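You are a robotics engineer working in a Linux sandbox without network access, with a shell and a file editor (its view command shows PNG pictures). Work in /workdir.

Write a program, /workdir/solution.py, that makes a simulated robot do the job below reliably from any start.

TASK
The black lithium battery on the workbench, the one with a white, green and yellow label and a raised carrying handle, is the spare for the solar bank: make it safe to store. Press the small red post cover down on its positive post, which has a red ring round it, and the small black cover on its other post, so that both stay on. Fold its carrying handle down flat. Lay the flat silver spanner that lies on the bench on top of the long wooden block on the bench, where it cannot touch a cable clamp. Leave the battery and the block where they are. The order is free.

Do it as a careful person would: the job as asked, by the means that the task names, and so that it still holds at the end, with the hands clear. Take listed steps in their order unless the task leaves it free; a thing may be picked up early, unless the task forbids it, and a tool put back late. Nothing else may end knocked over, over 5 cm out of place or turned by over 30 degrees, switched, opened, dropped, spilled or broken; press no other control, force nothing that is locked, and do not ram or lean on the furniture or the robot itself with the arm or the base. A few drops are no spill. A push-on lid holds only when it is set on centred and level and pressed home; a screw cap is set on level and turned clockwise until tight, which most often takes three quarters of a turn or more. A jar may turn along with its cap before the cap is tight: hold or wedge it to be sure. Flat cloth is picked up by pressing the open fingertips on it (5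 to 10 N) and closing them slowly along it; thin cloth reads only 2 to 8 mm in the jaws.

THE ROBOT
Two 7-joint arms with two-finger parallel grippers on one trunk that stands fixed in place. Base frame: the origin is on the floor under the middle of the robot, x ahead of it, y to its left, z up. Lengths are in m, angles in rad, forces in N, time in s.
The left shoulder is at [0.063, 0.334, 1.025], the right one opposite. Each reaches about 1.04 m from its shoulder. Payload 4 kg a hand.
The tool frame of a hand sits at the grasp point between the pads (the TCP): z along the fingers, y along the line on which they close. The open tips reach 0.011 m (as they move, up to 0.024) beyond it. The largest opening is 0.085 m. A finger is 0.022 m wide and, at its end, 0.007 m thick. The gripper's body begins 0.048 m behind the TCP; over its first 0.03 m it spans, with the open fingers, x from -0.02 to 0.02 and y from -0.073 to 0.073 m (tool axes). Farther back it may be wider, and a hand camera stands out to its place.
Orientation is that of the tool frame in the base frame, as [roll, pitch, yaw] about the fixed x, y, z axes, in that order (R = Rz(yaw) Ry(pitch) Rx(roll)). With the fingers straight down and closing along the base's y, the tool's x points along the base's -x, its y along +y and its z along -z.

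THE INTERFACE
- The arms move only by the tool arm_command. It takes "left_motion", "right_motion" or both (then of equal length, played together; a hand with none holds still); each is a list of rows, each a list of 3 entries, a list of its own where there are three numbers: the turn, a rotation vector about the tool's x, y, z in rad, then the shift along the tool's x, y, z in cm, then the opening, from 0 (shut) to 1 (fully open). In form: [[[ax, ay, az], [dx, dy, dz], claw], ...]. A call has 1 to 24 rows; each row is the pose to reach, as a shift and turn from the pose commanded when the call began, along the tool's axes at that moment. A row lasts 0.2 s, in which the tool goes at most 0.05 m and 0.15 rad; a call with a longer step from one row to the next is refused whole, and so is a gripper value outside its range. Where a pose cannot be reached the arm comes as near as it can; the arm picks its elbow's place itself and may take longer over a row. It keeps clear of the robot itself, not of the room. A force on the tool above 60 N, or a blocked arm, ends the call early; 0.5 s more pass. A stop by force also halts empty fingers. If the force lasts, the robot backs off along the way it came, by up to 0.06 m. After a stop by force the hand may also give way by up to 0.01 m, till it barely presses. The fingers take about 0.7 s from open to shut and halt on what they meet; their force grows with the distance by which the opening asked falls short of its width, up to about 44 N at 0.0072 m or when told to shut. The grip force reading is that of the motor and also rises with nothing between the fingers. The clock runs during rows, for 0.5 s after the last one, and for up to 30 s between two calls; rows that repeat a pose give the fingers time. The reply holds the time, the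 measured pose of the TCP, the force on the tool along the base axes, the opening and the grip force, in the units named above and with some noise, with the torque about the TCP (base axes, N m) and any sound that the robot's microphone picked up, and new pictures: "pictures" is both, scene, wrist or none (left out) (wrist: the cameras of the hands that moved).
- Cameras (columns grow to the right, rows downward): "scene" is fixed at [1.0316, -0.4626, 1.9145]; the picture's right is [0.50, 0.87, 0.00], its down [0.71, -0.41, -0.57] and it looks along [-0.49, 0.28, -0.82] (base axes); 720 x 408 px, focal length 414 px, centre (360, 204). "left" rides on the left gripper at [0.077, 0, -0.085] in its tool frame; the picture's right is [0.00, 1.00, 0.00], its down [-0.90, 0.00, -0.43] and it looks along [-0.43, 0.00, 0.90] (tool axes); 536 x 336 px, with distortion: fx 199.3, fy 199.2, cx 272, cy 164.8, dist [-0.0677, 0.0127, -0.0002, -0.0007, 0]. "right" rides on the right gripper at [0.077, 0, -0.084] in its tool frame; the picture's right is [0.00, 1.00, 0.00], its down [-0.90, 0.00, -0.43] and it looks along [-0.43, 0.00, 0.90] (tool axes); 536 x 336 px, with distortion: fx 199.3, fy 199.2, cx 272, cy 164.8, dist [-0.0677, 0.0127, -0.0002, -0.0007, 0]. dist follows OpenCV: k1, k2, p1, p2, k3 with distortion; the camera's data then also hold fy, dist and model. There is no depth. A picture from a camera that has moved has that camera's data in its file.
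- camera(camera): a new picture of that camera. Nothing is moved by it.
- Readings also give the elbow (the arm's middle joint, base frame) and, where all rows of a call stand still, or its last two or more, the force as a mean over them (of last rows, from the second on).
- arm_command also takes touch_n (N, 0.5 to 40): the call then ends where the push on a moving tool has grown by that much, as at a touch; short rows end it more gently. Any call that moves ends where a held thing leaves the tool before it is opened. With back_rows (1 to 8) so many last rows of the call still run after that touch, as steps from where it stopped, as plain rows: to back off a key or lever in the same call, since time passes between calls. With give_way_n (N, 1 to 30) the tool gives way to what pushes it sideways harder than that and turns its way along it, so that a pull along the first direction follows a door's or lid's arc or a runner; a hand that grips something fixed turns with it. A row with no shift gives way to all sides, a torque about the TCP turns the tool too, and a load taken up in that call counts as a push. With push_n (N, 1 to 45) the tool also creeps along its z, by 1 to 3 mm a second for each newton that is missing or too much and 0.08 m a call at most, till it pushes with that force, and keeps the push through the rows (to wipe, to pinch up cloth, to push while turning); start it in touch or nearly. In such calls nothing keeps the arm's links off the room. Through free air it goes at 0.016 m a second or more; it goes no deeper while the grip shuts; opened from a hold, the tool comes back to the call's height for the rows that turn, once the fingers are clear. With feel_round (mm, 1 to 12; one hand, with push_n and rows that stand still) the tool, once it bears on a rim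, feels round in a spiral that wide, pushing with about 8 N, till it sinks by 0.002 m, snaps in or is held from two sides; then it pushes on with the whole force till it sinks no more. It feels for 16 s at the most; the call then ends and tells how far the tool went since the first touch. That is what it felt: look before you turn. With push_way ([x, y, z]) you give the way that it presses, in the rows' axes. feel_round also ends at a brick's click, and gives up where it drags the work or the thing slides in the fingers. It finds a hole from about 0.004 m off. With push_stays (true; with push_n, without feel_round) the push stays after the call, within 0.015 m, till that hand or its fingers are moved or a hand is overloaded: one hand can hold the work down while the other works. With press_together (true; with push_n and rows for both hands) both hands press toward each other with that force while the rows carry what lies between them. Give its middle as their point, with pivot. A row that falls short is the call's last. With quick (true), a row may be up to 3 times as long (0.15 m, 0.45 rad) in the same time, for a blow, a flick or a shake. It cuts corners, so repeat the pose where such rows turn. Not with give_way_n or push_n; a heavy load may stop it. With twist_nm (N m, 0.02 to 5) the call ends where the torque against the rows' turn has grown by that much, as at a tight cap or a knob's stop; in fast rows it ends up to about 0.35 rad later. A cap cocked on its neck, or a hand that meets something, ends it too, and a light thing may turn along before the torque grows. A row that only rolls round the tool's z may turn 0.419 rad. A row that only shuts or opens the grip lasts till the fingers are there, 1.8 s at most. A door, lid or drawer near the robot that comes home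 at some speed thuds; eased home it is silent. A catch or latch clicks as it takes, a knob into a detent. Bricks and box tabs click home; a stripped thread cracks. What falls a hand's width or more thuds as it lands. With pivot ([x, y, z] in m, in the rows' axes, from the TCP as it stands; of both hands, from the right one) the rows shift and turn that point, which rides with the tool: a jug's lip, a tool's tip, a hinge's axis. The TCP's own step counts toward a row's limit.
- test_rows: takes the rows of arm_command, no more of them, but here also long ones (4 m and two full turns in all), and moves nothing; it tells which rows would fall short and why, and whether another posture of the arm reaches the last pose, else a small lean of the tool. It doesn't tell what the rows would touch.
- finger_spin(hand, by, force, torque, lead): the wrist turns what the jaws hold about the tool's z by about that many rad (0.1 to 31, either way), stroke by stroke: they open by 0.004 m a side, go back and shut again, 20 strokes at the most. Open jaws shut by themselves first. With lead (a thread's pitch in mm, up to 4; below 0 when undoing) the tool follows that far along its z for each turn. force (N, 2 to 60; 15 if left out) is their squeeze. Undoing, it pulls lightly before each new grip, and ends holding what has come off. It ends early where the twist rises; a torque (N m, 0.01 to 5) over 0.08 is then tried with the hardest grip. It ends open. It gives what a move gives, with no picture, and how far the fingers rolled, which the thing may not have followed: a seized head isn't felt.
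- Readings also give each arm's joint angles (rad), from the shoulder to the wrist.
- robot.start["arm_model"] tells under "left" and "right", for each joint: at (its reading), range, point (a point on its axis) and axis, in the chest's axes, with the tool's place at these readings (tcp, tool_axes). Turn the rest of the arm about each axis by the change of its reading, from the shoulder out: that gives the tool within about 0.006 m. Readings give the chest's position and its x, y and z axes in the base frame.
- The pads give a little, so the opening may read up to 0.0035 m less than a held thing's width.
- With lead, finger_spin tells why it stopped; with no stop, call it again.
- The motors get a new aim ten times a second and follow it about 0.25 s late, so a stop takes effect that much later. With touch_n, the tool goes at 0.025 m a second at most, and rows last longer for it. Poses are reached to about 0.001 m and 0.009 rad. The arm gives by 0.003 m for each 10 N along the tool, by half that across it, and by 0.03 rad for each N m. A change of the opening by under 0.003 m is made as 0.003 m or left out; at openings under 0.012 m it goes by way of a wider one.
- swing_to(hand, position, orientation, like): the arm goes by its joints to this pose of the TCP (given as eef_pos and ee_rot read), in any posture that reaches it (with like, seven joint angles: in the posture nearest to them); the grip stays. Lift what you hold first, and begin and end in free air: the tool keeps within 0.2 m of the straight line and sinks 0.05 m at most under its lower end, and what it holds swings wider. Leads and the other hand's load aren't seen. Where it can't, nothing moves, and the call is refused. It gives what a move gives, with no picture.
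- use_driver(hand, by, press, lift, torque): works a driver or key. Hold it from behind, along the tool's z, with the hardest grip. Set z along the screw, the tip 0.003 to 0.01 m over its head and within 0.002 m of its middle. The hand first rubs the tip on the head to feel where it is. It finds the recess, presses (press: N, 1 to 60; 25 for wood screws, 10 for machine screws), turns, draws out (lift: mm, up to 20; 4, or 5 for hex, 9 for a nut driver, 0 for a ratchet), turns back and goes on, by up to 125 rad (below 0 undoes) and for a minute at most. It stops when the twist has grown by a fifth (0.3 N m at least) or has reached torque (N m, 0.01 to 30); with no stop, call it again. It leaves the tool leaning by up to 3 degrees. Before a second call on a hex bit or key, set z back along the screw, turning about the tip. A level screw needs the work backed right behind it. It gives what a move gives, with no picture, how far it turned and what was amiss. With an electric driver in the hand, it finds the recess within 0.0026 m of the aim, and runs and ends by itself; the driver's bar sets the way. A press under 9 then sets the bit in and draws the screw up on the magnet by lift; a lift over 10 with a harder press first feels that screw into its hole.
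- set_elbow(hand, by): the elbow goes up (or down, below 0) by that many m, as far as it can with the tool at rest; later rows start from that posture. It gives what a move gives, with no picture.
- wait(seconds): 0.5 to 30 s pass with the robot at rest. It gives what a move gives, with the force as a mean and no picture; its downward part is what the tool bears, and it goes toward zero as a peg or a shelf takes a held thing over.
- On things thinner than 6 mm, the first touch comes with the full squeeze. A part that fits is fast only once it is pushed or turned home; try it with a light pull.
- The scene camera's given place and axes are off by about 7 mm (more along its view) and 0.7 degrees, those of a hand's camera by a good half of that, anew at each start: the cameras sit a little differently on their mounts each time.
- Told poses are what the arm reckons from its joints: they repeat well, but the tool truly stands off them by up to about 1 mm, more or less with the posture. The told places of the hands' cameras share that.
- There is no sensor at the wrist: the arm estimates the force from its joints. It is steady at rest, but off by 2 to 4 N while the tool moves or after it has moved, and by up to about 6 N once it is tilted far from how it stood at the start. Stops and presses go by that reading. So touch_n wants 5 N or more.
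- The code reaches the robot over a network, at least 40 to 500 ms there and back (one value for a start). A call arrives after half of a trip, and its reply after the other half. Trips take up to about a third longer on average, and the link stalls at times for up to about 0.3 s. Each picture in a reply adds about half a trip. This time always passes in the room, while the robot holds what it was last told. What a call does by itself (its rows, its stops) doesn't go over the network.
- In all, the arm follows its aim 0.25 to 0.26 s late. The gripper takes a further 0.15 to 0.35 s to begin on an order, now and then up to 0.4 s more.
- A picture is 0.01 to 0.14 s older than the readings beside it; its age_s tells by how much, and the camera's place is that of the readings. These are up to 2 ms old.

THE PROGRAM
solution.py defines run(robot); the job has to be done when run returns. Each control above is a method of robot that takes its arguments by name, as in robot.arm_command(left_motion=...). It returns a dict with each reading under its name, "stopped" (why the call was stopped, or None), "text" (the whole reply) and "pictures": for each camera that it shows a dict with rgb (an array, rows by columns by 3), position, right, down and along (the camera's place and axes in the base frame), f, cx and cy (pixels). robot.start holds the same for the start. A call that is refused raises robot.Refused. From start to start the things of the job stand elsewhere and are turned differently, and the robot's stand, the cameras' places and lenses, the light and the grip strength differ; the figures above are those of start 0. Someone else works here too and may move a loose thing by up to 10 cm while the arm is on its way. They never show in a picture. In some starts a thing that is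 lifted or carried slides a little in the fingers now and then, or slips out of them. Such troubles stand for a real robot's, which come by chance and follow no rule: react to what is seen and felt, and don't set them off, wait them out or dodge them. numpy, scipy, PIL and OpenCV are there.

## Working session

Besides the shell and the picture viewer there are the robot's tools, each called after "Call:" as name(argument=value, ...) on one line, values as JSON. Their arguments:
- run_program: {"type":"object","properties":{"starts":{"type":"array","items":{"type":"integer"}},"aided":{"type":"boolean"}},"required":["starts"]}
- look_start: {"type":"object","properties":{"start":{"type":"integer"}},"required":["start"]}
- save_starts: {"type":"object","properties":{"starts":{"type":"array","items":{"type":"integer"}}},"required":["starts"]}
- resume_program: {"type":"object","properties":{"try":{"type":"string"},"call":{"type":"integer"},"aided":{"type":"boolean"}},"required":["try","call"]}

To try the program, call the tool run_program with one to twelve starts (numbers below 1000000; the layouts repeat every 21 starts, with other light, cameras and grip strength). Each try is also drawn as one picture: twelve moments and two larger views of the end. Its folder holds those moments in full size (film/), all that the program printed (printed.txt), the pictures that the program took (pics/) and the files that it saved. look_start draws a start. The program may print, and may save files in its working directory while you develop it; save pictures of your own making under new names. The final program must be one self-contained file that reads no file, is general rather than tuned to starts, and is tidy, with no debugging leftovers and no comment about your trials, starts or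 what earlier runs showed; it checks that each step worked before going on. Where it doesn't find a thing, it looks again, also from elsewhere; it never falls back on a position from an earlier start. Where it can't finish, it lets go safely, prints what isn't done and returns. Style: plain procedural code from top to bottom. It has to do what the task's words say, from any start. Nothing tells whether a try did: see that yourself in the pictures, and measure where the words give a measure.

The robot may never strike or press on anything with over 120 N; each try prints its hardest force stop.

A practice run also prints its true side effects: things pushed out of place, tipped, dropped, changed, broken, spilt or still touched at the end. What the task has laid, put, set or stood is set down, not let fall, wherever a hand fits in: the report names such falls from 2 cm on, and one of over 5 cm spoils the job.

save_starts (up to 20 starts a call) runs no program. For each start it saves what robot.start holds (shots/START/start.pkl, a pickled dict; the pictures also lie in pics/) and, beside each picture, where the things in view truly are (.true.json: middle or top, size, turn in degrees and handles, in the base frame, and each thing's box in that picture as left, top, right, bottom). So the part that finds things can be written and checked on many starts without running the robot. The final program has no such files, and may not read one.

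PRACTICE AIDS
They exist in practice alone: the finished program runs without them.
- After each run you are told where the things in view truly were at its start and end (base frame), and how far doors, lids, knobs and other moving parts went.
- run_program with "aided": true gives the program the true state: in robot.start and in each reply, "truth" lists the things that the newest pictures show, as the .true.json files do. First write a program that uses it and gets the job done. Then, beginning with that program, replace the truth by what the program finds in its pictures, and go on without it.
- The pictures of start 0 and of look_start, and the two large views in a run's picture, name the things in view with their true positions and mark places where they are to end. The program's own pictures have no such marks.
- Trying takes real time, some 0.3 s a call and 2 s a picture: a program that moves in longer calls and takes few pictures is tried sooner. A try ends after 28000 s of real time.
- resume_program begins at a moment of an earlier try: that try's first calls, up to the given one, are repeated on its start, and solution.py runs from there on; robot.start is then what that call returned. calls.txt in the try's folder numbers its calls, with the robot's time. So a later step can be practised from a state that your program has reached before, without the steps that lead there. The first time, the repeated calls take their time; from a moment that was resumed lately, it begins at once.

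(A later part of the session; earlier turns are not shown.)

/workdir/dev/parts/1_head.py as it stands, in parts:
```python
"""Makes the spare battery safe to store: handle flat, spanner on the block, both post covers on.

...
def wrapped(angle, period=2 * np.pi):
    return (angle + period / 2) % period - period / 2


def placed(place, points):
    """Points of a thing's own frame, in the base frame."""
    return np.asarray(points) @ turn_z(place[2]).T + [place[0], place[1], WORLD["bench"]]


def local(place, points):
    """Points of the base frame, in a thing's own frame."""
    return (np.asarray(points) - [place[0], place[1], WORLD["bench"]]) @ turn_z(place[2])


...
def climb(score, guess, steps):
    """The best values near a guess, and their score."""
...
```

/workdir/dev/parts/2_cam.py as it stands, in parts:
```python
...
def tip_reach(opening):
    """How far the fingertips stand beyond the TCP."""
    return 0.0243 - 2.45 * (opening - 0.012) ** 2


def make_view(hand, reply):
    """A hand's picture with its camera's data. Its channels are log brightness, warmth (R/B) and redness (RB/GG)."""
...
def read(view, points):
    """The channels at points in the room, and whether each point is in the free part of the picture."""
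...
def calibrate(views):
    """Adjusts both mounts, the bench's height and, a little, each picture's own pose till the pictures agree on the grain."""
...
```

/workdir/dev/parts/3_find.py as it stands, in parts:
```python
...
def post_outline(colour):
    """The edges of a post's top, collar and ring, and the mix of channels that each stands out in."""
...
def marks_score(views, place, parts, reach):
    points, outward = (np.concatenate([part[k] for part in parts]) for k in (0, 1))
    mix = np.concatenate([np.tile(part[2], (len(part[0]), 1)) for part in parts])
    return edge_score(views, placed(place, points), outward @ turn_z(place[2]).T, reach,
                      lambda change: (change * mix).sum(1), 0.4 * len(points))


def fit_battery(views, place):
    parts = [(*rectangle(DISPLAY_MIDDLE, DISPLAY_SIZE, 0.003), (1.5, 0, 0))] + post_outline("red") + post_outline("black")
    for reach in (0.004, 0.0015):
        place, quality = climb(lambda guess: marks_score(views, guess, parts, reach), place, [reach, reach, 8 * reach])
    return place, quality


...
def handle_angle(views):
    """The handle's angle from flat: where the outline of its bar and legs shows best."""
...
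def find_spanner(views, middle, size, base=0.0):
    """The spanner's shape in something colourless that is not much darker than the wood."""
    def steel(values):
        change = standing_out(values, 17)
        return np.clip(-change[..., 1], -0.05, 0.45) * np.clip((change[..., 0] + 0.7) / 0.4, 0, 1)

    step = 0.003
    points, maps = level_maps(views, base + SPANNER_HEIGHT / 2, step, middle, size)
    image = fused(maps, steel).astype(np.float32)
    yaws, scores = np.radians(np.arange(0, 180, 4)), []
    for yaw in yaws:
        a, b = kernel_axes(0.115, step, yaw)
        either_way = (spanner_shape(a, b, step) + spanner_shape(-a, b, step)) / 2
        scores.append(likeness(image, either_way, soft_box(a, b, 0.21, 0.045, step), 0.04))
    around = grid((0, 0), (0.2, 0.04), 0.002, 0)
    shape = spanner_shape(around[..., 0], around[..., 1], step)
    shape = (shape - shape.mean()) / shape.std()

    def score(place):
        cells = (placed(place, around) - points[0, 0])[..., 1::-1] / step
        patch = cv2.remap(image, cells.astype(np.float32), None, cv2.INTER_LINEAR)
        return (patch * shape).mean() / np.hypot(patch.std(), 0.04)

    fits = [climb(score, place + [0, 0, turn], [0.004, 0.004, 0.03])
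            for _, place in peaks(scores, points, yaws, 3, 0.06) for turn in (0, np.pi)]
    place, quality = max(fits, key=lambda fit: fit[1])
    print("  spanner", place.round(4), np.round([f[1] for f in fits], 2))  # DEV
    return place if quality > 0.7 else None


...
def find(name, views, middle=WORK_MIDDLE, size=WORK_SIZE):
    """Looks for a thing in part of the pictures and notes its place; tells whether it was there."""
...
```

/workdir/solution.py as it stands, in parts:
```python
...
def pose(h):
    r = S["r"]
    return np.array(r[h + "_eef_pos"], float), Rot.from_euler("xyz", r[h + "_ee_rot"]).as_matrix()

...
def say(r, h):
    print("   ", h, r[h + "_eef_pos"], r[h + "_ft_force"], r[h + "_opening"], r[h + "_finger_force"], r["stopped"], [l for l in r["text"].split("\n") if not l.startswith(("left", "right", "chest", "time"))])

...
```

```bash
cd /workdir/dev/parts && sed -i 's/return place if quality > 0.7 else None/return place if quality > 0.75 else None/' 3_find.py && cat > 4_move.py <<'EOF'
# ---------------------------------------------------------------- reach and room

def tool_axes(poses):
    poses = np.asarray(poses)
    turns = Rotation.from_euler("yz", (poses[..., [4, 3]] * [-1, 1]).reshape(-1, 2)).as_matrix()
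    return (turns * [1, -1, -1]).reshape(poses.shape[:-1] + (3, 3))


def pose_for(point, yaw, lean, grip=(0, 0, 0.02)):
    """The pose that brings a point of the tool frame, the grip, to a point in the room."""
    poses = np.stack(np.broadcast_arrays(*point, yaw, lean), -1).astype(float)
    poses[..., :3] -= tool_axes(poses) @ grip
    return poses


def facing(hand, point):
    return np.arctan2(point[1] - SHOULDERS[hand][1], point[0] - SHOULDERS[hand][0])


def wrists(hand, poses):
    return poses[..., :3] - WRIST_TO_TCP * tool_axes(poses)[..., 2] - SHOULDERS[hand]


def within_reach(hand, poses):
    """The poses, drawn level toward the shoulder as far as is needed."""
    poses = np.array(poses, float)
    wrist = wrists(hand, poses)
    allowed = np.sqrt(np.maximum(ARM_SPAN ** 2 - wrist[..., 2:] ** 2, 0.04))
    poses[..., :2] -= wrist[..., :2] * np.maximum(1 - allowed / np.linalg.norm(wrist[..., :2], axis=-1, keepdims=True), 0)
    return poses


def clearance(poses, balls):
    """The least gap between the balls and the battery or the block, at each pose."""
    middles = poses[..., None, :3] + balls[:, :3] @ np.swapaxes(tool_axes(poses), -1, -2)
    boxes = [(WORLD[name], size) for name, size in (("battery", BATTERY_SIZE), ("block", BLOCK_SIZE)) if name in WORLD]
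    if not WORLD["handle flat"]:
        boxes.append((WORLD["battery"], np.array([0.07, HANDLE_SPAN + 0.02, HANDLE_PIVOT[2] + HANDLE_LENGTH + HANDLE_RADIUS])))
    gaps = [np.linalg.norm(np.maximum(abs(local(place, middles) - [0, 0, size[2] / 2]) - size / 2, 0), axis=-1) for place, size in boxes]
    return (np.min(gaps, 0) - balls[:, 3]).min(-1)


def easiest_pose(hand, point, yaws, lean, balls, shunned=()):
    """(cost, pose) for bringing the fingertips down to a point at the best of the yaws."""
    turns = wrapped(np.asarray(yaws) - facing(hand, point))
    poses = pose_for(point, facing(hand, point) + turns, lean)
    rises = np.linspace(0, max(WORLD["bench"] + 0.22 - point[2], 0.02), 6)
    room = clearance(within_reach(hand, poses[:, None] + rises[:, None] * UP), balls).min(1)
    spare = ARM_SPAN - np.linalg.norm(wrists(hand, poses + 0.035 * UP), axis=-1)
    cost = 0.1 * abs(turns) + 40 * np.maximum(0.025 - room, 0) + 15 * np.maximum(0.02 - spare, 0) + 0.5 * max(lean, -1.6 * lean)
    for yaw in shunned:
        cost += np.maximum(1 - abs(wrapped(poses[:, 3] - yaw, np.pi)), 0)
    cost[(abs(turns) > WRIST_TURN) | (room < 0.003) | (spare < 0)] = np.inf
    return cost.min(), poses[cost.argmin()]


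def plan(source, source_yaws, target, target_yaws, shunned=()):
    """A hand and its poses at two points, with the same lean at both so that what it carries stays level; None if there is none."""
    options = []
    for hand in SIDES:
        for lean in (0, 0.15, 0.3, 0.45, 0.6, -0.15, -0.3, -0.4):
            first_cost, first = easiest_pose(hand, source, source_yaws, lean, np.vstack([FINGER_BALLS, BODY_BALLS]), shunned)
            second_cost, second = easiest_pose(hand, target, target_yaws, lean, BODY_BALLS)
            options.append((first_cost + second_cost + 0.3 * np.linalg.norm(source - SHOULDERS[hand]), hand, first, second))
    best = min(options, key=lambda option: option[0])
    print("  plan %.2f" % best[0], best[1], best[2].round(2), best[3].round(2))  # DEV
    return best[1:] if np.isfinite(best[0]) else None


# ---------------------------------------------------------------- moving

def measured(hand):
    """The hand's pose as it is read, with the yaw and lean that it was told."""
    return np.r_[READINGS[hand + "_eef_pos"], AIMS[hand][3:]]


def lowest_tip(hand):
    lean = AIMS[hand][4]
    return measured(hand)[2] - tip_reach(READINGS[hand + "_opening"]) * np.cos(lean) - 0.011 * abs(np.sin(lean))


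def send(robot, hand, poses, **options):
    """One call with a row for each pose. Tells whether it ran to its end."""
    axes, poses = tool_axes(AIMS[hand]), np.array(poses)
    turns = Rotation.from_matrix(axes.T @ tool_axes(poses)).as_rotvec()
    shifts = 100 * (poses[:, :3] - AIMS[hand][:3]) @ axes
    rows = [[turn.tolist(), shift.tolist(), CLAWS[hand]] for turn, shift in zip(turns, shifts)]
    READINGS.update(robot.arm_command(**{hand + "_motion": rows}, **options))
    if not READINGS["stopped"]:
        AIMS[hand] = poses[-1]
        return True
    actual = Rotation.from_euler("xyz", READINGS[hand + "_ee_rot"]).as_matrix()
    between = line(AIMS[hand], poses[-1], 200)
    nearest = np.linalg.norm(tool_axes(between) - actual, axis=(1, 2)).argmin()
    AIMS[hand] = np.r_[READINGS[hand + "_eef_pos"], between[nearest, 3:]]
    return False


def line(start, goal, count):
    return np.linspace(start, goal, count + 1)[1:]


def move(robot, hand, goal, step=0.035, **options):
    """Goes straight to a pose. Tells whether it got there without being stopped."""
    start = AIMS[hand]
    count = int(max(np.linalg.norm(goal[:3] - start[:3]) / step, np.linalg.norm(goal[3:] - start[3:]) / 0.11)) + 1
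    poses = within_reach(hand, line(start, goal, count))
    return all(send(robot, hand, poses[first:first + 24], **options) for first in range(0, count, 24))


def set_claw(robot, hand, claw):
    CLAWS[hand] = claw
    send(robot, hand, [AIMS[hand]] * 5)


def swing(robot, hand, pose):
    """Goes by the joints, into the posture with the elbow up and the wrist untwisted."""
    turn = facing(hand, pose)
    like = [-SIDES[hand] * turn, 0.2, 0, 1.0, 0, 1.8, 0]
    READINGS.update(robot.swing_to(hand=hand, position=pose[:3].tolist(), like=like,
                                   orientation=Rotation.from_matrix(tool_axes(pose)).as_euler("xyz").tolist()))
    AIMS[hand] = pose


def resting_pose(hand):
    return np.array([0.42, SIDES[hand] * 0.56, WORLD["bench"] + 0.38, 0, 0.2])


def raised(pose, z):
    return pose + max(z - pose[2], 0) * UP


def park(robot, hand):
    if not np.array_equal(AIMS[hand], resting_pose(hand)):
        move(robot, hand, raised(AIMS[hand], WORLD["bench"] + 0.33))
        move(robot, hand, resting_pose(hand))
        swing(robot, hand, resting_pose(hand))


def travel(robot, hand, goal, load=np.zeros((0, 4))):
    """Goes up, across at the lowest height that is clear, and down with care; the other hand gets out of the way first."""
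    park(robot, "left" if hand == "right" else "right")
    start, balls = AIMS[hand], np.vstack([FINGER_BALLS, BODY_BALLS, load])
    for z in WORLD["bench"] + np.arange(0.10, 0.34, 0.02):
        if clearance(within_reach(hand, line(raised(start, z), raised(goal, z), 40)), balls).min() > 0.03:
            break
    z = max(z, min(start[2], goal[2]))
    corners = [raised(start, z), raised(goal, z)]
    if not all(move(robot, hand, corner) for corner in corners if abs(corner - AIMS[hand]).max() > 0.002):
        return False
    return goal[2] > z - 0.002 or move(robot, hand, goal, touch_n=12)


def look(robot, hand):
    send(robot, hand, [AIMS[hand]], pictures="wrist")
    return make_view(hand, READINGS)


# ---------------------------------------------------------------- looking round

def survey(robot, forward=0.0):
    """Pictures of the whole bench from both hands, with the cameras turned every way."""
    views = []
    for hand, side in SIDES.items():
        park(robot, "left" if hand == "right" else "right")
        move(robot, hand, raised(AIMS[hand], WORLD["bench"] + 0.33))
        set_claw(robot, hand, 1.0)
        for x, y, height, yaw, lean in ((0.48, 0.58, 0.38, 0, 0.3), (0.54, 0.42, 0.34, np.pi / 2, 0.1), (0.48, 0.32, 0.39, 0, 0.3),
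                                        (0.46, 0.08, 0.40, 0, 0.3), (0.54, 0.35, 0.34, -np.pi / 2, 0)):
            move(robot, hand, np.array([x + forward, side * y, WORLD["bench"] + height, side * yaw, lean]))
            views.append(look(robot, hand))
    return views


def look_round(robot, spot, height=0.28):
    """Three pictures from above a spot, taken by the nearer hand."""
    hand = "left" if spot[1] > 0 else "right"
    views = []
    for ahead, aside in ((-0.10, -0.09), (-0.02, 0), (-0.10, 0.09)):
        point = (max(spot[0] + ahead, 0.3), spot[1] + aside, WORLD["bench"] + height)
        travel(robot, hand, within_reach(hand, pose_for(point, 0, 0.25)))
        set_claw(robot, hand, 1.0)
        views.append(look(robot, hand))
    return views


def search(robot, name):
    """Looks for a thing again: round where it was last seen, then over the whole bench from two rows of places."""
    if name in WORLD and find(name, look_round(robot, WORLD[name], 0.36 if name == "battery" else 0.3), WORLD[name], (0.5, 0.5)):
        return True
    return any(find(name, survey(robot, forward)) for forward in (0.07, -0.07))


EOF
cat > 5_job.py <<'EOF'
# ---------------------------------------------------------------- the handle

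def battery_still_there(view):
    """Fits the battery to a close picture; tells whether it stands where it was known to."""
    place, quality = fit_battery([view], WORLD["battery"])
    print("  battery close", ((place - WORLD["battery"]) * 1000).round(1), "%.2f" % quality)  # DEV
    if quality < 0.2 or np.linalg.norm(place[:2] - WORLD["battery"][:2]) > 0.008:
        return False
    WORLD["battery"] = place
    return True


def fold_handle(robot):
    """Pushes the bar over with the shut fingers and presses it down, away from the display and its button."""
    for _ in range(4):
        place = WORLD["battery"]
        behind, over = placed(place, [[0.02, 0, 0.226], HANDLE_PIVOT + [0.002 - HANDLE_LENGTH, 0, 0.03]])
        yaws = [place[2], place[2] + np.pi]
        WORLD["handle flat"], was_flat = True, WORLD["handle flat"]
        chosen = plan(behind, yaws, over, yaws)
        WORLD["handle flat"] = was_flat
        if chosen is None:
            return False
        hand, (yaw, lean) = chosen[0], chosen[1][3:]
        tips = (0, 0, tip_reach(0))
        travel(robot, hand, pose_for(behind, yaw, lean, tips) + 0.06 * UP)
        set_claw(robot, hand, 0.0)
        if not battery_still_there(look(robot, hand)):
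            if not search(robot, "battery"):
                return False
            continue
        if move(robot, hand, pose_for(behind, yaw, lean, tips), touch_n=10):
            move(robot, hand, pose_for(over, yaw, lean, tips), step=0.005, touch_n=12)
            move(robot, hand, AIMS[hand] - 0.032 * UP, step=0.003, touch_n=8)
        print("  handle touch %.4f" % (lowest_tip(hand) - WORLD["bench"]))  # DEV
        move(robot, hand, raised(AIMS[hand], WORLD["bench"] + 0.31))
        views = [look(robot, hand)]
        move(robot, hand, pose_for(placed(place, [0, 0, 0.29]) - [0.09, 0, 0], yaw, lean))
        views.append(look(robot, hand))
        WORLD["handle flat"] = handle_angle(views) < 0.2
        if WORLD["handle flat"]:
            return True
    return False


# ---------------------------------------------------------------- picking up

def holds(hand, width):
    return abs(READINGS[hand + "_opening"] - width) < 0.005


def pick_up(robot, name, hand, pose):
    """Comes down over a thing, looking on the way, feels for the bench and shuts on it.
    Returns the thing's middle in the tool frame, or None if the hand is still empty."""
    width, height, gap, claw = ((SPANNER_WIDTH, SPANNER_HEIGHT, 0.001, 0.42) if name == "spanner"
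                                else (2 * COVER_RADIUS, COVER_HEIGHT, 0.004, 0.6))
    yaw, lean = pose[3:]
    if not travel(robot, hand, pose + 0.12 * UP):
        return None
    set_claw(robot, hand, claw)
    views, expected = [], WORLD[name]
    for rise in (0.12, 0.035):
        if not move(robot, hand, pose + rise * UP, touch_n=10):
            return None
        views.append(look(robot, hand))
        if not find(name, views[-1:], WORLD[name], (0.3, 0.3)) or np.linalg.norm(WORLD[name][:2] - expected[:2]) > 0.012:
            return None
        if name == "spanner":
            yaw += wrapped(WORLD[name][2] - yaw, np.pi)
        pose = pose_for(placed(WORLD[name], [0, 0, height / 2]), yaw, lean)
    if abs(yaw - AIMS[hand][3]) > 0.2:
        return None
    move(robot, hand, pose + 0.035 * UP)
    pose[:2] += AIMS[hand][:2] - measured(hand)[:2]
    down = lowest_tip(hand) - WORLD["bench"] + 0.008
    touched = not move(robot, hand, raised(pose, AIMS[hand][2]) - down * UP, step=0.004, touch_n=6)
    floor = lowest_tip(hand)
    print("  touch", touched, "%.4f" % floor, (measured(hand) - pose).round(4))  # DEV
    if not touched or abs(floor - WORLD["bench"]) > 0.006:
        return None
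    WORLD["felt bench"] = floor
    move(robot, hand, AIMS[hand] + (gap + tip_reach(width) - tip_reach(READINGS[hand + "_opening"])) * UP)
    set_claw(robot, hand, 0.0)
    if not holds(hand, width):
        set_claw(robot, hand, claw)
        return None
    grip = (np.r_[WORLD[name][:2], floor + height / 2] - measured(hand)[:3]) @ tool_axes(AIMS[hand])
    print("  grip", grip.round(4))  # DEV
    look(robot, hand)  # DEV
    return grip * [1, 0, 1]


# ---------------------------------------------------------------- the spanner

def spanner_on_block(views):
    """Tells whether the pictures show the spanner with both ends on the block's top."""
    place = find_spanner(views, WORLD["block"], (0.3, 0.3), BLOCK_SIZE[2])
    if place is None:
        return False
    ends = local(WORLD["block"], placed(place, [[side * (SPANNER_LENGTH / 2 - 0.008), 0, 0] for side in (-1, 1)]))
    print("  ends", ends[:, :2].round(3).tolist())  # DEV
    return bool((abs(ends[:, :2]) < BLOCK_SIZE[:2] / 2 - [0, 0.01]).all())


def lay_on_block(robot, hand, pose, grip):
    yaw, lean = pose[3:]
    views = []
    for aside in (0.07, -0.07):
        above = pose_for(placed(WORLD["block"], [0, aside, 0.15]), yaw, lean, grip)
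        if not travel(robot, hand, within_reach(hand, above), SPANNER_BALLS):
            return False
        views.append(look(robot, hand))
    find("block", views, WORLD["block"], (0.4, 0.4))
    yaw += wrapped(WORLD["block"][2] - yaw, np.pi)
    lying = pose_for(np.r_[WORLD["block"][:2], WORLD["felt bench"] + BLOCK_SIZE[2] + SPANNER_HEIGHT / 2], yaw, lean, grip)
    if not travel(robot, hand, lying + 0.04 * UP, SPANNER_BALLS):
        return False
    look(robot, hand)
    touched = not move(robot, hand, lying - 0.008 * UP, step=0.004, touch_n=6)
    print("  laid", touched, (measured(hand) - lying).round(4))  # DEV
    if not touched or not holds(hand, SPANNER_WIDTH):
        return False
    move(robot, hand, AIMS[hand] + 0.001 * UP)
    set_claw(robot, hand, 0.35)
    move(robot, hand, AIMS[hand] + 0.12 * UP, step=0.02)
    return spanner_on_block([look(robot, hand)])


def move_spanner(robot):
    for _ in range(4):
        spanner, block = WORLD["spanner"], WORLD["block"]
        chosen = plan(placed(spanner, [0, 0, 0.003]), [spanner[2], spanner[2] + np.pi],
                      placed(block, [0, 0, BLOCK_SIZE[2] + 0.003]), [block[2], block[2] + np.pi])
        if chosen is None:
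            return False
        hand, source, target = chosen
        grip = pick_up(robot, "spanner", hand, source)
        if grip is not None and lay_on_block(robot, hand, target, grip):
            return True
        if holds(hand, SPANNER_WIDTH):
            return False
        if not search(robot, "spanner"):
            return False
    return False


# ---------------------------------------------------------------- the covers

def press_on_post(robot, colour, hand, pose, grip):
    yaw, lean = pose[3:]
    top = placed(WORLD["battery"], POST_TOPS[colour])
    aside = -0.04 * np.array([np.cos(yaw), np.sin(yaw), 0])
    if not travel(robot, hand, within_reach(hand, pose_for(top + aside + [0, 0, 0.035], yaw, lean, grip))):
        return False
    view = look(robot, hand)
    if not battery_still_there(view):
        return False
    place, quality = climb(lambda spot: marks_score([view], np.r_[spot, WORLD["battery"][2]], post_outline(colour), 0.001),
                           WORLD["battery"][:2], [0.001, 0.001])
    print("  post", ((place - WORLD["battery"][:2]) * 1000).round(1), "%.2f" % quality)  # DEV
    top = placed(np.r_[place, WORLD["battery"][2]], POST_TOPS[colour])
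    seated = pose_for(np.r_[top[:2], WORLD["felt bench"] + COVER_SEAT + COVER_HEIGHT / 2], yaw, lean, grip)
    move(robot, hand, raised(seated, AIMS[hand][2]), step=0.02)
    move(robot, hand, seated + 0.022 * UP, step=0.01)
    look(robot, hand)
    print("  over", (measured(hand) - seated).round(4), top.round(4))  # DEV
    down = (-UP[:3] @ tool_axes(seated)).tolist()
    send(robot, hand, [AIMS[hand]] * 4, push_n=28, feel_round=5, push_way=down)
    AIMS[hand] = measured(hand)
    print("  pressed", (measured(hand) - seated).round(4), READINGS[hand + "_ft_force"], [l for l in READINGS["text"].split("\n") if not l.startswith(("left_", "right_", "chest", "time"))])  # DEV
    look(robot, hand)
    print("  after", (measured(hand) - seated).round(4), READINGS[hand + "_ft_force"])  # DEV
    set_claw(robot, hand, 0.45)
    move(robot, hand, AIMS[hand] + 0.04 * UP, step=0.01)
    look(robot, hand)  # DEV
    set_claw(robot, hand, 0.0)
    corner = (-0.011 * np.sign(lean), 0, tip_reach(0))
    pressing = pose_for(np.r_[top[:2], WORLD["felt bench"] + COVER_SEAT + COVER_HEIGHT], yaw, lean, corner)
    move(robot, hand, pressing + 0.012 * UP, step=0.01)
    move(robot, hand, pressing - 0.015 * UP, step=0.003, touch_n=20)
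    excess = measured(hand)[2] - pressing[2]
    print("  top %.4f" % excess, READINGS[hand + "_ft_force"])  # DEV
    move(robot, hand, pressing + 0.04 * UP, step=0.02)
    return abs(excess) < 0.003


def cover_post(robot, colour):
    yaws = np.radians(np.arange(0, 360, 10))
    for _ in range(4):
        chosen = plan(placed(WORLD[colour], [0, 0, COVER_HEIGHT / 2]), yaws, placed(WORLD["battery"], POST_TOPS[colour]), yaws)
        if chosen is None:
            return False
        hand, source, target = chosen
        grip = pick_up(robot, colour, hand, source)
        if grip is not None and press_on_post(robot, colour, hand, target, grip):
            return True
        if holds(hand, 2 * COVER_RADIUS):
            return False
        if not search(robot, colour):
            return False
    return False


# ---------------------------------------------------------------- the job

def run(robot):
    WORLD.clear()
    WORLD.update({"bench": 0.82, "handle flat": False})
    READINGS.update(robot.start)
    for hand in SIDES:
        MOUNTS[hand], CLAWS[hand] = np.zeros(6), 1.0
    views = [make_view(hand, robot.start) for hand in SIDES]
    for hand in SIDES:
        swing(robot, hand, resting_pose(hand))
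    views += survey(robot)
    calibrate(views)
    print("  bench %.4f" % WORLD["bench"])  # DEV
    for name in ("battery", "block", "spanner", "red", "black"):
        if not find(name, views) and not search(robot, name):
            print("not found", name)
            return
    print("handle", fold_handle(robot))
    print("spanner", move_spanner(robot))
    print("red", cover_post(robot, "red"))
    print("black", cover_post(robot, "black"))
    for hand in SIDES:
        park(robot, hand)
EOF
cat > ../wrap.py <<'EOF'


# DEV WRAPPER
import pickle as _pickle, traceback as _tb, builtins as _b, sys as _sys
_run = run
_LOG = []
_OUT = []
def print(*a):
    _OUT.append("[%d] " % len(_LOG) + " ".join(map(str, a)))
    if not str(a[0]).startswith(" "): _b.print(*a)
class _Robot:
    def __init__(self, robot):
        self._r = robot; self.start = robot.start; self.Refused = robot.Refused
    def __getattr__(self, name):
        def call(**kw):
            r = getattr(self._r, name)(**kw)
            f = _sys._getframe(1); st = []
            while f: st.append(f.f_code.co_name); f = f.f_back
            _LOG.append(dict(call=name, kw=kw, r=dict(r), stack=st, aims={h: a.copy() for h, a in AIMS.items()}, world=dict(WORLD), mounts=dict(MOUNTS)))
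            s = r.get("stopped")
            if s and "as much as was asked" not in s: print("  STOP", s[:200])
            for l in r["text"].split("\n"):
                if not l.startswith(("left_", "right_", "chest", "time", "stopped")) and l.strip(): print("  TEXT", l[:200])
            return r
        return call
def run(robot):
    try:
        _run(_Robot(robot))
    except Exception:
        print(_tb.format_exc()[-600:])
    _pickle.dump(dict(start=dict(robot.start), log=_LOG), open("log.pkl", "wb"))
    open("out.txt", "w").write("\n".join(_OUT) + "\n")
EOF
cat > ../build.py <<'EOF'
import sys,glob
src=''.join(open(f).read() for f in sorted(glob.glob('/workdir/dev/parts/*.py')))
if sys.argv[1]=='dev':
    src+=open('/workdir/dev/wrap.py').read()
else:
    src=''.join(l for l in src.splitlines(True) if not l.rstrip().endswith('# DEV'))
compile(src,'solution.py','exec')
open('/workdir/solution.py','w').write(src)
print(len(src.splitlines()),'lines')
EOF
cd /workdir && python3 dev/build.py dev && df -h /workdir | tail -1
```

```text
1016 lines
/dev/vda        252G  1.9G   80G   3% /
```

Call:
run_program(starts=[29,21], aided=true)

```text
start 29: the program ran to its end; ended at 389 s after 197 calls; force stops 0; side effects: lithium black cover tipped; picture: runs/009_start29/film.png
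truly, at the start (base frame, m): lithium battery middle [0.507, 0.137, 0.917], turned -176.0 degrees; handle of battery zero four two one middle [0.519, 0.138, 1.056], turned to 90.0 degrees (shut 0.0, open 92.0); spanner middle [0.591, -0.311, 0.823], turned 108.0 degrees; long wood block middle [0.454, -0.507, 0.839], turned 67.0 degrees; gauge button of battery zero four two one middle [0.46, 0.097, 1.012], slid to -0.0 (shut 0.0, open 0.002); red post cover middle [0.54, -0.12, 0.832], turned -90.0 degrees
truly, at the end (base frame, m): lithium battery middle [0.507, 0.137, 0.917], turned -176.0 degrees; handle of battery zero four two one middle [0.559, 0.141, 1.016], turned to -0.0 degrees (shut 0.0, open 92.0); spanner middle [0.451, -0.507, 0.861], turned 68.0 degrees; long wood block middle [0.454, -0.507, 0.839], turned 67.0 degrees
truly, parts that move: handle of battery zero four two one turns from 0 (shut) to 92 (open) degrees: 90 at the start, -0 to 90 on the way, -0 at the end; gauge button of battery zero four two one slides from 0 (shut) to 2 (open) mm: -0 at the start, -0 to -0 on the way, -0 at the end; multimeter dial turns from -50 (shut) to 50 (open) degrees: 0 at the start, 0 to 0 on the way, 0 at the end; wing nut of the left red link clamp turns from 0 (shut) to 180 (open) degrees: 0 at the start, 0 to 0 on the way, 0 at the end; wing nut of the left black link clamp turns from 0 (shut) to 180 (open) degrees: 0 at the start, 0 to 0 on the way, 0 at the end; wing nut of the black inverter clamp turns from 0 (shut) to 180 (open) degrees: 0 at the start, 0 to 0 on the way, 0 at the end; wing nut of the right red link clamp turns from 0 (shut) to 180 (open) degrees: -0 at the start, -0 to -0 on the way, -0 at the end; wing nut of the right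 black link clamp turns from 0 (shut) to 180 (open) degrees: -0 at the start, -0 to -0 on the way, -0 at the end
handle True
spanner True
red True
black False

start 21: the program ran to its end; ended at 263 s after 129 calls; force stops 0; side effects: none; picture: runs/009_start21/film.png
truly, at the start (base frame, m): lithium battery middle [0.575, 0.011, 0.917], turned 4.0 degrees; handle of battery zero four two one middle [0.563, 0.01, 1.056], turned to 90.0 degrees (shut 0.0, open 92.0); spanner middle [0.567, -0.303, 0.823], turned 174.0 degrees; long wood block middle [0.571, -0.58, 0.839], turned 96.0 degrees; gauge button of battery zero four two one middle [0.622, 0.051, 1.012], slid to -0.0 (shut 0.0, open 0.002)
truly, at the end (base frame, m): lithium battery middle [0.575, 0.011, 0.917], turned 4.0 degrees; handle of battery zero four two one middle [0.523, 0.007, 1.016], turned to -0.0 degrees (shut 0.0, open 92.0); spanner middle [0.575, -0.61, 0.861], turned 96.0 degrees; long wood block middle [0.571, -0.58, 0.839], turned 96.0 degrees
truly, parts that move: handle of battery zero four two one turns from 0 (shut) to 92 (open) degrees: 90 at the start, -0 to 90 on the way, -0 at the end; gauge button of battery zero four two one slides from 0 (shut) to 2 (open) mm: -0 at the start, -0 to -0 on the way, -0 at the end; wing nut of the left red link clamp turns from 0 (shut) to 180 (open) degrees: 0 at the start, 0 to 0 on the way, 0 at the end; multimeter dial turns from -50 (shut) to 50 (open) degrees: 0 at the start, 0 to 0 on the way, 0 at the end; wing nut of the left black link clamp turns from 0 (shut) to 180 (open) degrees: 0 at the start, 0 to 0 on the way, 0 at the end; wing nut of the black inverter clamp turns from 0 (shut) to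 180 (open) degrees: 0 at the start, 0 to 0 on the way, 0 at the end; wing nut of the right red link clamp turns from 0 (shut) to 180 (open) degrees: -0 at the start, -0 to -0 on the way, -0 at the end; wing nut of the right black link clamp turns from 0 (shut) to 180 (open) degrees: -0 at the start, -0 to -0 on the way, -0 at the end
handle True
spanner True
red True
black True
```

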